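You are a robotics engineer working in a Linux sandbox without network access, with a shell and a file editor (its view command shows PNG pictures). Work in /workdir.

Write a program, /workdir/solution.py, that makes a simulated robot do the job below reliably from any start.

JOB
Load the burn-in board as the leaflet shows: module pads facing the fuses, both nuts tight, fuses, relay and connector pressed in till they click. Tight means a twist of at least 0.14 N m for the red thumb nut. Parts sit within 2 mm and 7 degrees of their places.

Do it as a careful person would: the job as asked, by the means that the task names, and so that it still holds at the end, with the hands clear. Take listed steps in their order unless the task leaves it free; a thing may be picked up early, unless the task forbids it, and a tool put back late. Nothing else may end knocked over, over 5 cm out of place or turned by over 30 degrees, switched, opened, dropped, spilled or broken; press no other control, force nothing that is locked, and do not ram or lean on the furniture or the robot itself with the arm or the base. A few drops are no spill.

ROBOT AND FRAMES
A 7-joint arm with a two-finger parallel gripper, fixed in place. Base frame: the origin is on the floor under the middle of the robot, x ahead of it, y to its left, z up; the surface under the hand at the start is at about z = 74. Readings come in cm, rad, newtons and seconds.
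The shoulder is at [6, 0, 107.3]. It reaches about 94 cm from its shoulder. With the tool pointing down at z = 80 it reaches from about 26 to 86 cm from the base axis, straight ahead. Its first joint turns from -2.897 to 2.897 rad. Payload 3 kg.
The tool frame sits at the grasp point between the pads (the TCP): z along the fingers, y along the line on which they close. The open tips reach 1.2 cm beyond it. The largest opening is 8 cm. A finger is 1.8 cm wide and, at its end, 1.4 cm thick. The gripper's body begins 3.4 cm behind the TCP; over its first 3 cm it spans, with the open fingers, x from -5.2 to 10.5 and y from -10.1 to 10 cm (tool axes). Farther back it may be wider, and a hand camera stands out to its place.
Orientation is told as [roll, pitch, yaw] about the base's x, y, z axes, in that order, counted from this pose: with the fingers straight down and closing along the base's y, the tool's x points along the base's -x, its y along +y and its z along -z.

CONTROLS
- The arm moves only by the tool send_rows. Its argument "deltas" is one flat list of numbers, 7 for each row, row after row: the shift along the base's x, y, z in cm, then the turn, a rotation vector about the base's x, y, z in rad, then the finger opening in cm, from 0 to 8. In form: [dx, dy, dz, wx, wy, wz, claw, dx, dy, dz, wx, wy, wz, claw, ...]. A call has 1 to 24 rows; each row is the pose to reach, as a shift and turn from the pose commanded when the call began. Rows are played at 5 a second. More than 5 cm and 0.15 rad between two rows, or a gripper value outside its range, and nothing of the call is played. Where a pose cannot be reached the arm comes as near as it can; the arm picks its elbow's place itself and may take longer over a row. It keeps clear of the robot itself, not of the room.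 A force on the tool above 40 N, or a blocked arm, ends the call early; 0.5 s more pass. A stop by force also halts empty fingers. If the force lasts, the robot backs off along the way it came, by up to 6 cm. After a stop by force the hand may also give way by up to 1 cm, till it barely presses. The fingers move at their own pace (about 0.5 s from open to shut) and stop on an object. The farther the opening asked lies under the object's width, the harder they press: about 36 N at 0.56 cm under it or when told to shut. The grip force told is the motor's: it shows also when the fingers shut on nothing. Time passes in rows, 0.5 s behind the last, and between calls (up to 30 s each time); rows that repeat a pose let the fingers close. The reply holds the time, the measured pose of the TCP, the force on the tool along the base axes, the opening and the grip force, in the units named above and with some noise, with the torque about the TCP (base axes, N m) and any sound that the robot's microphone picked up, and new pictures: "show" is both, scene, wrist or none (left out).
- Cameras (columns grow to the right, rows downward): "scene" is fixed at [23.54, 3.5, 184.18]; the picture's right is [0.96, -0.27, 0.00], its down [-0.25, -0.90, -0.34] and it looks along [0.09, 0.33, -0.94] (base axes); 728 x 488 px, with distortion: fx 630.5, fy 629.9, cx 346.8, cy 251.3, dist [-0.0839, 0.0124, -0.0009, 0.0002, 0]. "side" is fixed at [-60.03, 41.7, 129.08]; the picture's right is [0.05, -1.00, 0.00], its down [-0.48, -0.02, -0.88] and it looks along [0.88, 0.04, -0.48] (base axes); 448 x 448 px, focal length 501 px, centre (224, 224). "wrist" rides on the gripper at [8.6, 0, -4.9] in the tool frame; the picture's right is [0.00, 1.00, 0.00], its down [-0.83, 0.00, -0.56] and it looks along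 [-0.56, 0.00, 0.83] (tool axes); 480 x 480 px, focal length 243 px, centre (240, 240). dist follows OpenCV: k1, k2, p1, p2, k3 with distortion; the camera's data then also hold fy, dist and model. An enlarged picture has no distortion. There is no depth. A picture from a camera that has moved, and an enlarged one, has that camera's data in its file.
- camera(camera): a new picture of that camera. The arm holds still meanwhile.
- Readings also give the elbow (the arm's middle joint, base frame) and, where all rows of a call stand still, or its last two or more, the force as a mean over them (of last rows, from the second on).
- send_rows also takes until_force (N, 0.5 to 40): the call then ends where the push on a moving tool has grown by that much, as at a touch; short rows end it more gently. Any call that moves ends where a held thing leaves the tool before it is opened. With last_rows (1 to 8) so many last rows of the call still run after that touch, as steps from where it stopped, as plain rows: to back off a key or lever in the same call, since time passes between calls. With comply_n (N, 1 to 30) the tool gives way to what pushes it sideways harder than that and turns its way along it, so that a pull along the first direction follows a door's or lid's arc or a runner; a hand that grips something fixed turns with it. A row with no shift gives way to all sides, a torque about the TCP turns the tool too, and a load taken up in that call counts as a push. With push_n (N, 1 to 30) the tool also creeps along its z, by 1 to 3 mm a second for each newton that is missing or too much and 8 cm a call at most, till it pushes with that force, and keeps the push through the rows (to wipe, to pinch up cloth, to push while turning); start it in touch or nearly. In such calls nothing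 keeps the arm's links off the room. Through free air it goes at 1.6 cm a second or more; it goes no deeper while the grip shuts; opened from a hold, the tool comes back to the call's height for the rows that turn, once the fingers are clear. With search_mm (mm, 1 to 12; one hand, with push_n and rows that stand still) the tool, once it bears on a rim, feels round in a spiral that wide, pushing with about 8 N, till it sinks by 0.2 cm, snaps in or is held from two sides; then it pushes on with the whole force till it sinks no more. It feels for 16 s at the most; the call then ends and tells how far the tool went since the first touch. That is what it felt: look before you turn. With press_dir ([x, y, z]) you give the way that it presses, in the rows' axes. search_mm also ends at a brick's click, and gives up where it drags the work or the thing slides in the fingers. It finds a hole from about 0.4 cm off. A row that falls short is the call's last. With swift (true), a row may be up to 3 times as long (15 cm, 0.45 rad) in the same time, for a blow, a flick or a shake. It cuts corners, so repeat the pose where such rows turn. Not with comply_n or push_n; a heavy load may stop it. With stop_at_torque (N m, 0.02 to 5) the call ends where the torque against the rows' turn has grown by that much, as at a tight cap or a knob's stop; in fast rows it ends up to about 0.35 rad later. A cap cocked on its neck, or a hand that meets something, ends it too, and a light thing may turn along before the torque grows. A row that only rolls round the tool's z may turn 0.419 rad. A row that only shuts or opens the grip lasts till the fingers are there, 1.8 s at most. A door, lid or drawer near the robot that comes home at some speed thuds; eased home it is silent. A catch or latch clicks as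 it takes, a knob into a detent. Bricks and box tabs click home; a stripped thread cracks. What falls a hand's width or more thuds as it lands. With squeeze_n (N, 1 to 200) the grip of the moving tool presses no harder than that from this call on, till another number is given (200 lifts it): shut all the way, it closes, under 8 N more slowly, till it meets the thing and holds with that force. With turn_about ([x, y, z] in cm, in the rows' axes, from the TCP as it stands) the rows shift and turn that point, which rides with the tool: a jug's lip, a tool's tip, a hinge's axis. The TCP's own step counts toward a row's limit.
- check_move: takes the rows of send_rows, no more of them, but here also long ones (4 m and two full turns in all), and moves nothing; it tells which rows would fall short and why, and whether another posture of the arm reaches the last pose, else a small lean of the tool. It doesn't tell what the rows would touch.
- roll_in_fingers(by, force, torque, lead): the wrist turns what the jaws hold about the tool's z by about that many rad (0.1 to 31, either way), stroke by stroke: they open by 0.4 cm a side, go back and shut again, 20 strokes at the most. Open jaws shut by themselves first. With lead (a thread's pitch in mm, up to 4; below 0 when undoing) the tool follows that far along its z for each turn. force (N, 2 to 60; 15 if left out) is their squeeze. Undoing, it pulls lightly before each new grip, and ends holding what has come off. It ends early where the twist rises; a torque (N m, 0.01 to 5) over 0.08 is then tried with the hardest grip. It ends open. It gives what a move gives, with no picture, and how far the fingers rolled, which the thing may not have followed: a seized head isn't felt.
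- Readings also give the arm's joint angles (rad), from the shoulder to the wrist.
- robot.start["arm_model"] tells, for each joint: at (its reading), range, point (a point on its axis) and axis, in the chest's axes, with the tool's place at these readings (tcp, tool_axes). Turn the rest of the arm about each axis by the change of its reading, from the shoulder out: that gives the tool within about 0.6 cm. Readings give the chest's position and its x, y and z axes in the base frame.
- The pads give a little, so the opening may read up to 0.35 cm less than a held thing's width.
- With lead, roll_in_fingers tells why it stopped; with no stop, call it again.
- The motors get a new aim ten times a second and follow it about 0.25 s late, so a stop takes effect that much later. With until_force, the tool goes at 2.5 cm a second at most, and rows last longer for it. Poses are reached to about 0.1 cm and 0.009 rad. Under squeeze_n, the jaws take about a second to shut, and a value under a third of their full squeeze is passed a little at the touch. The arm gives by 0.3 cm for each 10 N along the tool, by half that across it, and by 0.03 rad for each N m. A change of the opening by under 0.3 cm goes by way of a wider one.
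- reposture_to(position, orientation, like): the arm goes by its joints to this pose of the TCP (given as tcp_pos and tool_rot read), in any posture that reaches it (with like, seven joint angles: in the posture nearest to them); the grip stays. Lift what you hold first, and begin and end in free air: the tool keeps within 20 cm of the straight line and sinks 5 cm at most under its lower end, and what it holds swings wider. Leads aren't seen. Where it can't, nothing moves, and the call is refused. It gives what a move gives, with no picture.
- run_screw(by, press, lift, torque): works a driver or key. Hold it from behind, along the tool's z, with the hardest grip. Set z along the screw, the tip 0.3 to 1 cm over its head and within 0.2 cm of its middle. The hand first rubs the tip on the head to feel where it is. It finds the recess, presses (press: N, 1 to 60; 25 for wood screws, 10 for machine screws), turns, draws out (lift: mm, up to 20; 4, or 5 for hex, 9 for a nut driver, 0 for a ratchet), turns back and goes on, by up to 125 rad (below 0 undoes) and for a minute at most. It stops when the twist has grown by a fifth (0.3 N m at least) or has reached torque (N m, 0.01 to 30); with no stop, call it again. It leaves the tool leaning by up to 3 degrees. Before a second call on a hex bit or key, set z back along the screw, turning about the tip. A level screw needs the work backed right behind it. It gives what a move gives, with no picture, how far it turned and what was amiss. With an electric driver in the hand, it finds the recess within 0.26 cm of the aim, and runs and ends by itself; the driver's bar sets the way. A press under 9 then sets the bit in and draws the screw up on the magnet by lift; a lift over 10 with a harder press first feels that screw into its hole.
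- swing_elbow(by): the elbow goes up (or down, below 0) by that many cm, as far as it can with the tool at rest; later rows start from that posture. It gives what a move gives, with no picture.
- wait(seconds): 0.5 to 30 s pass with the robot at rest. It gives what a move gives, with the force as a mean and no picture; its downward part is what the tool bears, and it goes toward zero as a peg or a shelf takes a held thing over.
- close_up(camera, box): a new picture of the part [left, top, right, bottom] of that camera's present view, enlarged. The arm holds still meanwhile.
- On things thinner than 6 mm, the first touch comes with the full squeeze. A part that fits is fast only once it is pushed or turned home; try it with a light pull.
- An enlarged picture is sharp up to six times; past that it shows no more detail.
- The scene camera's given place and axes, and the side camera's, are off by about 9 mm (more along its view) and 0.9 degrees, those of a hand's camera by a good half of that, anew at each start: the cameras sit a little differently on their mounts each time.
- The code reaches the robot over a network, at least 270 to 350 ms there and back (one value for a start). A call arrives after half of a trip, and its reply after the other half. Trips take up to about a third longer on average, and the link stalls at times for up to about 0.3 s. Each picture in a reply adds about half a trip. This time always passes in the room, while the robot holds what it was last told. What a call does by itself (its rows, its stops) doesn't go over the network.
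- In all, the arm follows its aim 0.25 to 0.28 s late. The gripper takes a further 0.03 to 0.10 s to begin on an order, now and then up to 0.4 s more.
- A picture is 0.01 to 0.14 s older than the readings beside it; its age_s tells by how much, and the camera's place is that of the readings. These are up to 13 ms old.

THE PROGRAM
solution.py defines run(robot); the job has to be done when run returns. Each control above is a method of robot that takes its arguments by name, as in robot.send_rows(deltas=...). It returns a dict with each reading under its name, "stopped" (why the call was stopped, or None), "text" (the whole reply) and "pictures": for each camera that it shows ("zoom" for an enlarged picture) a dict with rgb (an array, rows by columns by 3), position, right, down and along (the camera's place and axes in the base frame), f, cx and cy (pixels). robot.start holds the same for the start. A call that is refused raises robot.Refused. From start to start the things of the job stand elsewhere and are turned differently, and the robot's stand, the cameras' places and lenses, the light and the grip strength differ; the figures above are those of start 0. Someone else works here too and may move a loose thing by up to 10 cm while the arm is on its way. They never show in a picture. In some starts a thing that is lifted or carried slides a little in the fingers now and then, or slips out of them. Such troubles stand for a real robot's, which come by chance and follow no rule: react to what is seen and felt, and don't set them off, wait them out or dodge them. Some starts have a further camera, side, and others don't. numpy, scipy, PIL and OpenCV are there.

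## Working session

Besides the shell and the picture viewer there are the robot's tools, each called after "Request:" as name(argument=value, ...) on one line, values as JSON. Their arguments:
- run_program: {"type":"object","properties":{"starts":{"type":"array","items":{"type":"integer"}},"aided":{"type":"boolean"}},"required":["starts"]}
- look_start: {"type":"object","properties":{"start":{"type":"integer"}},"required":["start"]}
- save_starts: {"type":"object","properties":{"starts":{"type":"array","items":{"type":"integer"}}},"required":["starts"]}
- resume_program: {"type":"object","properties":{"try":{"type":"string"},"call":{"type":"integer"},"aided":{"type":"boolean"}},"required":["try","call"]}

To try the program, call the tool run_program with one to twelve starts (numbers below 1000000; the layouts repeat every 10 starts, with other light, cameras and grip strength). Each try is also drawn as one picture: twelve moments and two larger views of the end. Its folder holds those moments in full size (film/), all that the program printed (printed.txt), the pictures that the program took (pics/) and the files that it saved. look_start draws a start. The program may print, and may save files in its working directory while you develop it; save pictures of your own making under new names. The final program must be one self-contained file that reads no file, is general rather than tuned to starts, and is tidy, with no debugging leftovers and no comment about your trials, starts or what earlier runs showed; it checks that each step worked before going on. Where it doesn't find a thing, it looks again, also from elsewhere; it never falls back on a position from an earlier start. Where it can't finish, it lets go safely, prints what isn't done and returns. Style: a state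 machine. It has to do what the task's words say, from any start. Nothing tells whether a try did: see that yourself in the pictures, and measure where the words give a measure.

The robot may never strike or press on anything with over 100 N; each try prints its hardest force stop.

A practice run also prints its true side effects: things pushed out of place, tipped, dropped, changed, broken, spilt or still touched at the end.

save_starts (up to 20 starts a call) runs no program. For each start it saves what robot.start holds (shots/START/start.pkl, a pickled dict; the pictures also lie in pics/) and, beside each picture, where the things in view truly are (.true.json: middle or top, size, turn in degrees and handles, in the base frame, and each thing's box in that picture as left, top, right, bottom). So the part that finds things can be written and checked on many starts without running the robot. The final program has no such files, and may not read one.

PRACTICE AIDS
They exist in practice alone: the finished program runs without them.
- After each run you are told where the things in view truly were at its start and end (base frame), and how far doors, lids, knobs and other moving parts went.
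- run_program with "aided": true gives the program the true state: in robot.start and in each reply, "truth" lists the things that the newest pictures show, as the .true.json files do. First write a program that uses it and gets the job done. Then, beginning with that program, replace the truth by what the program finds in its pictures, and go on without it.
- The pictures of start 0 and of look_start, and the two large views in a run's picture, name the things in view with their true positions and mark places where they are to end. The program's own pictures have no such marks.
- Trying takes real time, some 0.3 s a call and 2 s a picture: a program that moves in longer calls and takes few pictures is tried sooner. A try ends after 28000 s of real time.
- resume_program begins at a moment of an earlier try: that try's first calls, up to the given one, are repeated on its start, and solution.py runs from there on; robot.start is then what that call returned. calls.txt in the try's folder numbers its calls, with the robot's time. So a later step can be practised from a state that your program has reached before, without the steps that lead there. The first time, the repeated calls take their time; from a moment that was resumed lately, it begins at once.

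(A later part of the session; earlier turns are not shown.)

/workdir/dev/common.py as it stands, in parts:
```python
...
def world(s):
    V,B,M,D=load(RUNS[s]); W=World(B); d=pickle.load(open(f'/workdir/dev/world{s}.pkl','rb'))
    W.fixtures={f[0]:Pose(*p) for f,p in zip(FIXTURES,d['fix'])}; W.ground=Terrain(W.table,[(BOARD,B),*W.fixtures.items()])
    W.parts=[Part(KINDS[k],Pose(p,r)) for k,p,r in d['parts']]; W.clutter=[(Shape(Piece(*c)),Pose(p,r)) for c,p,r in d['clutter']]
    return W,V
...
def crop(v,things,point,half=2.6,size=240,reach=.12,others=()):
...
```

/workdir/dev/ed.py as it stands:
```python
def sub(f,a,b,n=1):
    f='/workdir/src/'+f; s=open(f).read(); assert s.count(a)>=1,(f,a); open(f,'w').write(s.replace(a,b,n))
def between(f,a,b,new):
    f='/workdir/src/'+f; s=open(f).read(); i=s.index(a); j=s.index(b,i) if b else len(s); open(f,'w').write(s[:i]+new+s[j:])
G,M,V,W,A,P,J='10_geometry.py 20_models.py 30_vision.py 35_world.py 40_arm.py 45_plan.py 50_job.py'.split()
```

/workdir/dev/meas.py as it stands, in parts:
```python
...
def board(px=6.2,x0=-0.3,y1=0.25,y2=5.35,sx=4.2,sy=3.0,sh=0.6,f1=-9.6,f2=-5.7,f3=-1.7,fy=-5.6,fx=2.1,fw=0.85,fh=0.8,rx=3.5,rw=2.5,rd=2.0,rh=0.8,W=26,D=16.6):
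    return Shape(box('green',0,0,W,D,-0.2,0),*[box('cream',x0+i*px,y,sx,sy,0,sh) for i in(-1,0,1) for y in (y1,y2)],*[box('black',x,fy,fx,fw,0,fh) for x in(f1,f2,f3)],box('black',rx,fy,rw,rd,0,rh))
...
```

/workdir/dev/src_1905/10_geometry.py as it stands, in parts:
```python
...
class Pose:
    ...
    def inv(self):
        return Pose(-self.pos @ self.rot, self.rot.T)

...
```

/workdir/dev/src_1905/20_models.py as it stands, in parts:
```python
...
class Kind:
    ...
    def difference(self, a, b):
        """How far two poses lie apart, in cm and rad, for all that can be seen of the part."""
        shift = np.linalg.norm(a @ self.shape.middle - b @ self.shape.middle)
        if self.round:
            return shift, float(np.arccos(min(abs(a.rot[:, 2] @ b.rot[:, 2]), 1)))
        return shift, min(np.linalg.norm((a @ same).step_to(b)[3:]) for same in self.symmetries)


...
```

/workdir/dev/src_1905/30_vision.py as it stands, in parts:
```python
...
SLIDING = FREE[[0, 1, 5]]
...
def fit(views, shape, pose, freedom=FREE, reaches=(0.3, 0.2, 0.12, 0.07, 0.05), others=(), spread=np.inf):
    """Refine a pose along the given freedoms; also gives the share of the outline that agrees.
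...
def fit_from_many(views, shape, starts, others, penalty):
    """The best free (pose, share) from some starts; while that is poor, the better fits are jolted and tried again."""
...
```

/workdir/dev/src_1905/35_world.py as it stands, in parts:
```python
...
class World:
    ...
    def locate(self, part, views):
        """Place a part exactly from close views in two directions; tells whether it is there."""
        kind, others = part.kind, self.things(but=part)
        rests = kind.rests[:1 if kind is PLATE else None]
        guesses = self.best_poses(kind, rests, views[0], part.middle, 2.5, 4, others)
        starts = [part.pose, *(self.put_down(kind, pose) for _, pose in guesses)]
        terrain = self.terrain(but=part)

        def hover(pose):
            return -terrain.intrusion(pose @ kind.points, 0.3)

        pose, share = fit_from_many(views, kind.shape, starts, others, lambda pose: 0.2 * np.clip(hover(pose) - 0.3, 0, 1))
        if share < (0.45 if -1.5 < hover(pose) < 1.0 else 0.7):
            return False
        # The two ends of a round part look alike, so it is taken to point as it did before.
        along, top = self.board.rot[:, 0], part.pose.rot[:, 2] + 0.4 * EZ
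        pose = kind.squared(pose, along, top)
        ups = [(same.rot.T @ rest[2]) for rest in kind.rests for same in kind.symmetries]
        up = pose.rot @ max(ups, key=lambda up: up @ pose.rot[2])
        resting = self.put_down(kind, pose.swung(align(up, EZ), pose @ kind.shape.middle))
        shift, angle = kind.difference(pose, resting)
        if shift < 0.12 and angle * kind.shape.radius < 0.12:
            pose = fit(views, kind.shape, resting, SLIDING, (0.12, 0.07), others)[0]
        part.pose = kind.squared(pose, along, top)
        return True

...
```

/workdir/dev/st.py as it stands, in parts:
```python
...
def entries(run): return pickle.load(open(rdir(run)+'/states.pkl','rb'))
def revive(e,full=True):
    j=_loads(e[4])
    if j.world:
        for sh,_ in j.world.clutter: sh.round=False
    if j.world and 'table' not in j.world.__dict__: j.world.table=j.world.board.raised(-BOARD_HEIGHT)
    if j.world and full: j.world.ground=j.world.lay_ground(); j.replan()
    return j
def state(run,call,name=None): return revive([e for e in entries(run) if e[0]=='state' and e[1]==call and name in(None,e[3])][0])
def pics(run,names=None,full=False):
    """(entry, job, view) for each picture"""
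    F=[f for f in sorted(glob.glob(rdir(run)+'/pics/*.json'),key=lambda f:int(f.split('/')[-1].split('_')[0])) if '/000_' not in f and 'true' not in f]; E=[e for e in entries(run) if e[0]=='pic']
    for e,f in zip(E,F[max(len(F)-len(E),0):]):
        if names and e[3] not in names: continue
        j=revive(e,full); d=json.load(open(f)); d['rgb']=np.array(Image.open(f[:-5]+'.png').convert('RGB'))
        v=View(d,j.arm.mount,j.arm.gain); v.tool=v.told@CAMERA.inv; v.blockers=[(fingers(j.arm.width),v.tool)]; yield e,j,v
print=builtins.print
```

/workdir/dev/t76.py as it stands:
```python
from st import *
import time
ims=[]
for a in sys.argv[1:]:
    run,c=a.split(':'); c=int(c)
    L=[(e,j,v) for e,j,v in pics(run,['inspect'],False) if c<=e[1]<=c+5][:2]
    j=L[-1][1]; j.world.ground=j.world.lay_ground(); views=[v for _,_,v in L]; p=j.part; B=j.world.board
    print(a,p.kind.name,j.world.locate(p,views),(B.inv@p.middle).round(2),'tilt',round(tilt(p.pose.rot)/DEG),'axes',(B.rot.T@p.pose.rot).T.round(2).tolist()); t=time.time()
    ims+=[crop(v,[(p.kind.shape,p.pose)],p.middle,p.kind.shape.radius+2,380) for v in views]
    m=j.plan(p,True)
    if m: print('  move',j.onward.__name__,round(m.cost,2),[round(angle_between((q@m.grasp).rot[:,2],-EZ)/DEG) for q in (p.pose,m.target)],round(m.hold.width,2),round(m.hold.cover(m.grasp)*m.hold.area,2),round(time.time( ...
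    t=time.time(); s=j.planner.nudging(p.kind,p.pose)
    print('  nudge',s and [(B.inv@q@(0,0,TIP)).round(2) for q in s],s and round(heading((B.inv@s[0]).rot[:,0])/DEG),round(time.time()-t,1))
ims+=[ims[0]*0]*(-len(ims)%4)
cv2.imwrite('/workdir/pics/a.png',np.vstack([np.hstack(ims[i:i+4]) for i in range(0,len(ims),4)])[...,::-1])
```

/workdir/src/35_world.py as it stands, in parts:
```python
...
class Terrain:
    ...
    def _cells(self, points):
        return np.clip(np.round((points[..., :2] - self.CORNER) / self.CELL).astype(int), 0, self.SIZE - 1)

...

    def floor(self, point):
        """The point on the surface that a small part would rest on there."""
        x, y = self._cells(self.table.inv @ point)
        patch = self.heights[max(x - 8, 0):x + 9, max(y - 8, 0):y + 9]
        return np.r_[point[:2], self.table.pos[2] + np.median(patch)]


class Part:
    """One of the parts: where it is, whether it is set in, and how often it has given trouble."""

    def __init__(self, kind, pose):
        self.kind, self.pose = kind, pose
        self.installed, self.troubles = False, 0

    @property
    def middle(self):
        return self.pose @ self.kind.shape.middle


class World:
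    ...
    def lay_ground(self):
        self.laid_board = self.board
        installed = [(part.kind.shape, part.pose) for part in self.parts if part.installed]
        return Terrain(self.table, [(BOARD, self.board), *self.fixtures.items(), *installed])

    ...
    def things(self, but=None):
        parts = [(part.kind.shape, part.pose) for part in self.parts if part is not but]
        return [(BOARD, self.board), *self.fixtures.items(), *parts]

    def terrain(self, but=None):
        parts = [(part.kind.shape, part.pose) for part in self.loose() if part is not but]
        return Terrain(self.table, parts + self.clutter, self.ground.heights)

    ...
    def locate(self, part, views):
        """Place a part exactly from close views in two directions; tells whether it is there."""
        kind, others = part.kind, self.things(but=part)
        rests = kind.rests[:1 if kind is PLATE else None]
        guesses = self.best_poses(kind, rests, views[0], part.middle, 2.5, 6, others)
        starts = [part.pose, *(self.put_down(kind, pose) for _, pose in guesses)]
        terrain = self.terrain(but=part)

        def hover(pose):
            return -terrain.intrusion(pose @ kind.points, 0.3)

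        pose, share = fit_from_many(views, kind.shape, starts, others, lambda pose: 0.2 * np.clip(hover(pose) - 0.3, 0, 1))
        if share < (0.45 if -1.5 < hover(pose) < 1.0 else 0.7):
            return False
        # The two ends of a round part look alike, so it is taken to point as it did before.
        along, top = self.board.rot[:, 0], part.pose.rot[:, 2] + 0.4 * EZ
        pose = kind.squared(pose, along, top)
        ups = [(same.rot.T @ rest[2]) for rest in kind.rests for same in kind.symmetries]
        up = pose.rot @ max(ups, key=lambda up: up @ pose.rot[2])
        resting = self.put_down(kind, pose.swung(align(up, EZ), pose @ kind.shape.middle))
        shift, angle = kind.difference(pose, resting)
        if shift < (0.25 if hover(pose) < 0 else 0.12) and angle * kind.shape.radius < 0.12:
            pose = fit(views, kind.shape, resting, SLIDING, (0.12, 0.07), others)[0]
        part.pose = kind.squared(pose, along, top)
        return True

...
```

```bash
cd /workdir/dev; export PYTHONPATH=$PYTHONPATH:.; cat > e6.py <<'E'
from ed import *
between(W,"    def floor(self, point):","class Part:",'''    def floor(self, point, reach=0.8, level=np.median):
        """The point on the surface that a small part would rest on there, judged by the heights within reach."""
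        (x, y), cells = self._cells(self.table.inv @ point), round(reach / self.CELL)
        patch = self.heights[max(x - cells, 0):x + cells + 1, max(y - cells, 0):y + cells + 1]
        return np.r_[point[:2], self.table.pos[2] + level(patch)]


''')
sub(W,'''        pose, share = fit_from_many(views, kind.shape, starts, others, lambda pose: 0.2 * np.clip(hover(pose) - 0.3, 0, 1))
''','''        def unlikely(pose):
            sunk = terrain.floor(part.middle, 2.2, np.min)[2] - (pose @ kind.points)[:, 2].min()
            return 0.2 * np.clip(hover(pose) - 0.3, 0, 1) + np.clip(sunk - 0.1, 0, 0.3)

        pose, share = fit_from_many(views, kind.shape, starts, others, unlikely)
''')
sub(W,"part.middle, 2.5, 6, others)","part.middle, 2.5, 4, others)")
E
python3 e6.py; python3 t76.py 050_start130:781 050_start130:862
cat > t89.py <<'E'
# regression of locate on the inspects of runs: compare with the pose that the run went on with
from st import *
import time
n=0
for run in sys.argv[1:]:
    E=entries(run); P=list(pics(run,['inspect'],False))
    for a,b in zip(P,P[1:]):
        if not(0<b[0][1]-a[0][1]<=4 and b[0][2]==a[0][2]+1): continue
        nxt=[e for e in E if e[0]=='state' and e[1]>=b[0][1]][0]
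        if nxt[1]!=b[0][1]: continue
        old=revive(nxt,False).part; j=b[1]; j.world.ground=j.world.lay_ground(); p=j.part
        ok=j.world.locate(p,[a[2],b[2]]); d=p.kind.difference(p.pose,old.pose); n+=1
        if ok!=(nxt[3]!='recover') or ok and (d[0]>.04 or d[1]>.03): print(run,b[0][1],p.kind.name,nxt[3],ok,np.round(d,2),(j.world.board.inv@p.middle).round(2),(j.world.board.inv@old.middle).round(2))
print(n)
E
(timeout 550 python3 t89.py 050_start131 050_start133 050_start139 047_start123 > /tmp/a.txt 2>&1 &  timeout 550 python3 t89.py 050_start628 050_start135 050_start132 047_start129 > /tmp/b.txt 2>&1; wait); cat /tmp/a.txt /tmp/b.txt
```

```text
050_start130:781 red fuse True [ 5.85 -4.24  0.23] tilt 90 axes [[-0.98, -0.18, -0.0], [0.0, -0.0, -1.0], [0.18, -0.98, 0.0]]
  nudge [array([ 6.48, -3.99,  0.46]), array([ 8.22, -3.53,  0.46])] 105 0.8
050_start130:862 red fuse True [ 5.85 -4.22  0.23] tilt 90 axes [[-0.98, -0.17, 0.0], [0.0, -0.0, -1.0], [0.17, -0.98, 0.0]]
  nudge [array([ 6.47, -3.98,  0.46]), array([ 8.21, -3.52,  0.46])] 105 0.6
050_start131 707 red fuse nudge True [0.12 0.05] [ 16.08 -15.53  -1.19] [ 16.09 -15.51  -1.31]
050_start133 230 hood pick True [0.19 0.06] [-18.64 -15.82  -0.66] [-18.62 -15.83  -0.85]
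050_start133 300 hood pick True [0.25 0.08] [-30.23 -18.25  -0.53] [-30.33 -18.25  -0.76]
050_start139 792 connector pick True [0.06 0.15] [45.63 -0.85 -0.72] [45.67 -0.83 -0.75]
050_start139 827 connector pick True [0.76 1.51] [45.54 -1.12  0.2 ] [45.54 -0.94 -0.54]
047_start123 198 hood pick True [0.26 0.1 ] [ -1.33 -17.18  -0.53] [ -1.44 -17.18  -0.76]
047_start123 272 hood pick True [0.24 0.1 ] [-18.72 -15.97  -0.53] [-18.72 -15.87  -0.74]
047_start123 995 relay pick True [0.51 1.54] [ 48.12 -12.09   0.42] [ 47.94 -12.38   0.05]
047_start123 1034 connector pick True [0.22 0.02] [ 20.56 -10.21  -0.25] [ 20.54 -10.25  -0.04]
150
050_start132 181 hood pick True [0.24 0.08] [-27.48 -17.52  -0.53] [-27.56 -17.52  -0.76]
047_start129 298 hood pick True [0.19 0.04] [-36.42 -12.59  -0.53] [-36.46 -12.6   -0.72]
143
```

```bash
cd /workdir/dev; export PYTHONPATH=$PYTHONPATH:.; python3 t76.py 050_start139:823 047_start123:991 050_start133:226 047_start123:1030 2>&1 | grep -v nudge; cd ..; for a in "050_start139 823" "047_start123 991" "050_start133 226"; do set -- $a; grep -A200 -E "^== inspect @$(($2-1))|^== inspect @$2|^== inspect @$(($2+1))" runs/$1/log.txt | grep -E "^==|SETBACK|part |move |squeeze" | head -9 | cut -c1-130; echo; done
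```

```text
050_start139:823 connector True [45.54 -1.12  0.2 ] tilt 97 axes [[0.67, 0.29, -0.68], [-0.55, -0.41, -0.72], [-0.49, 0.86, -0.11]]
  move lay_down 8.37 [51, 30] 3.08 0.04 32.2
047_start123:991 relay True [ 48.12 -12.09   0.42] tilt 90 axes [[-0.05, 0.04, -1.0], [0.88, -0.48, -0.07], [-0.48, -0.88, -0.01]]
  move lay_down 4.6 [57, 31] 3.25 0.33 0.8
050_start133:226 hood True [-18.64 -15.82  -0.66] tilt 12 axes [[1.0, -0.1, 0.0], [0.1, 0.97, 0.21], [-0.02, -0.21, 0.98]]
  move carry 1.52 [6, 6] 1.5 0.67 0.2
047_start123:1030 connector True [ 20.56 -10.21  -0.25] tilt 90 axes [[0.93, -0.36, 0.0], [0.0, -0.0, -1.0], [0.36, 0.93, -0.0]]
  move lay_down 5.17 [36, 51] 2.96 0.94 0.2
== inspect @823 connector w1779
   part [45.54, -0.94, -0.54] tilt 112.7 share 0.58 
   move lay_down cost 0.43 lean [23, 0] area 1.13 tool [46.0, -0.72, 0.38] [47.98, 0.63, 0.29]
== pick @827 connector w1787
   832 t1480 r1 [0.0, 0.0, 0.0] {'squeeze_n': 200} -> [46.09, -0.7, 0.37] F [-0.1, 0.1, 0.1] w 2.9  
== lay_down @833 connector w1795
   part [47.93, 0.49, -0.14] tilt 89.6 share 0.58  board 0.97 [ 0.07 -0.19]
== choose @837 connector w1801
== inspect @837 connector w1801

== inspect @991 relay w2245
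   part [47.94, -12.38, 0.05] tilt 4.7 share 0.66 
   move carry cost 0.16 lean [5, 0] area 2.78 tool [47.99, -12.47, 1.3] [3.6, -5.6, 2.92]
== pick @995 relay w2249
   1000 t1874 r1 [0.0, 0.0, 0.0] {'squeeze_n': 200} -> [48.03, -12.52, 1.31] F [0.1, -0.2, 0.0] w 1.92  
== carry @1001 relay w2254
   part [3.51, -5.78, 3.93] tilt 0.3 share 0.57 [ 0.02  0.   -0.04] [-0.    -0.003  0.   ] board 0.81 [ 0.07 -0.15]
== insert @1005 relay w2266
== press @1008 relay w2275

== inspect @226 hood 2 w400
   part [-18.62, -15.83, -0.85] tilt 10.2 share 0.51 
   move carry cost 1.46 lean [3, 9] area 0.55 tool [-18.68, -15.84, 0.13] [-0.1, 5.19, 3.85]
== pick @230 hood 2 w407
   236 t405 r1 [0.0, 0.0, 0.0] {'squeeze_n': 200} -> [-18.73, -15.82, 0.17] F [0.1, 0.2, -0.1] w 0.04  
   SETBACK the fingers closed to 0.04 cm, not on the part
== recover @236 hood 2 w417
== look_nearby @237 hood 2 w418
== choose @240 hood 2 w424
```

View /workdir/pics/a.png

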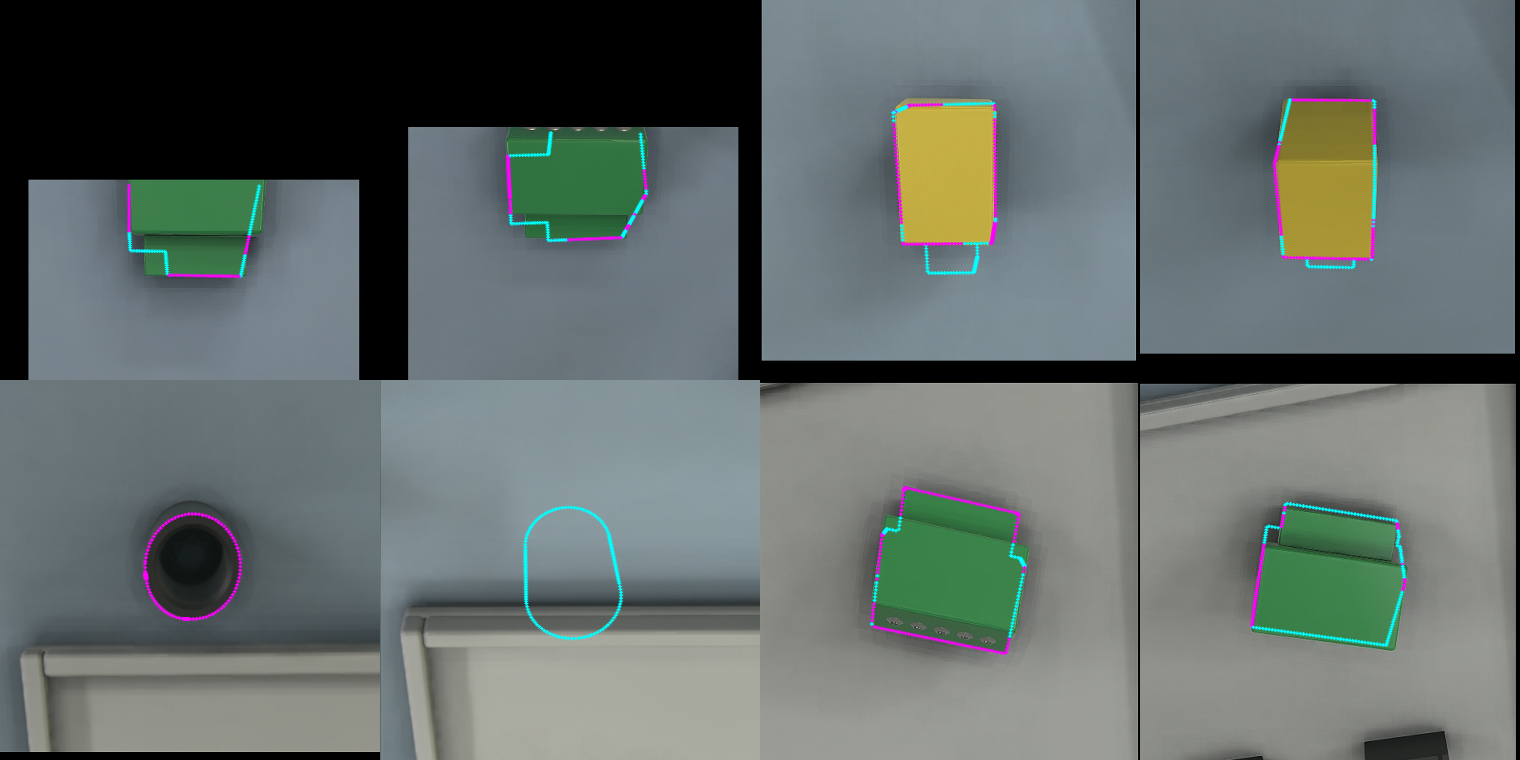

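```bash
cd /workdir/dev; export PYTHONPATH=$PYTHONPATH:.; cp src_1905/35_world.py ../src/35_world.py; cat > e7.py <<'E'
from ed import *
sub(W,"        if shift < 0.12 and angle * kind.shape.radius < 0.12:","""        sunk = (pose @ kind.shape.middle)[2] < (resting @ kind.shape.middle)[2]
        if shift < (0.3 if sunk else 0.12) and angle * kind.shape.radius < 0.12:""")
E
python3 e7.py; cat > t90.py <<'E'
from st import *
ims=[]
for a in sys.argv[1:]:
    run,c=a.split(':'); c=int(c)
    L=[(e,j,v) for e,j,v in pics(run,['inspect'],False) if c-4<=e[1]<=c][-2:]
    j=L[-1][1]; j.world.ground=j.world.lay_ground(); views=[v for _,_,v in L]; p=j.part; B=j.world.board
    old=state(run,c).part; j.world.locate(p,views); o=j.world.things(but=p)
    print(a,round(getattr(old,'share',0),2),[[round(fit([v],p.kind.shape,q.pose,SLIDING,(.1,),o,1e-4)[1],2) for v in views] for q in(old,p)],(B.inv@old.middle).round(2),(B.inv@p.middle).round(2))
    ims+=[crop(v,[(p.kind.shape,q.pose)],p.middle,p.kind.shape.radius+1,300) for q in(old,p) for v in views]
cv2.imwrite('/workdir/pics/a.png',np.vstack([np.hstack(ims[i:i+4]) for i in range(0,len(ims),4)])[...,::-1])
E
python3 t90.py 050_start133:300 047_start123:198 050_start132:181 047_start129:298
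```

```text
050_start133:300 0.91 [[1.0, 0.82], [0.84, 1.0]] [-30.33 -18.25  -0.76] [-30.23 -18.25  -0.53]
047_start123:198 0.95 [[1.0, 0.91], [0.91, 0.83]] [ -1.44 -17.18  -0.76] [ -1.33 -17.18  -0.53]
050_start132:181 0.93 [[1.0, 0.91], [0.96, 0.96]] [-27.56 -17.52  -0.76] [-27.48 -17.52  -0.53]
047_start129:298 0.9 [[0.94, 0.86], [0.84, 0.71]] [-36.46 -12.6   -0.72] [-36.42 -12.59  -0.53]
```

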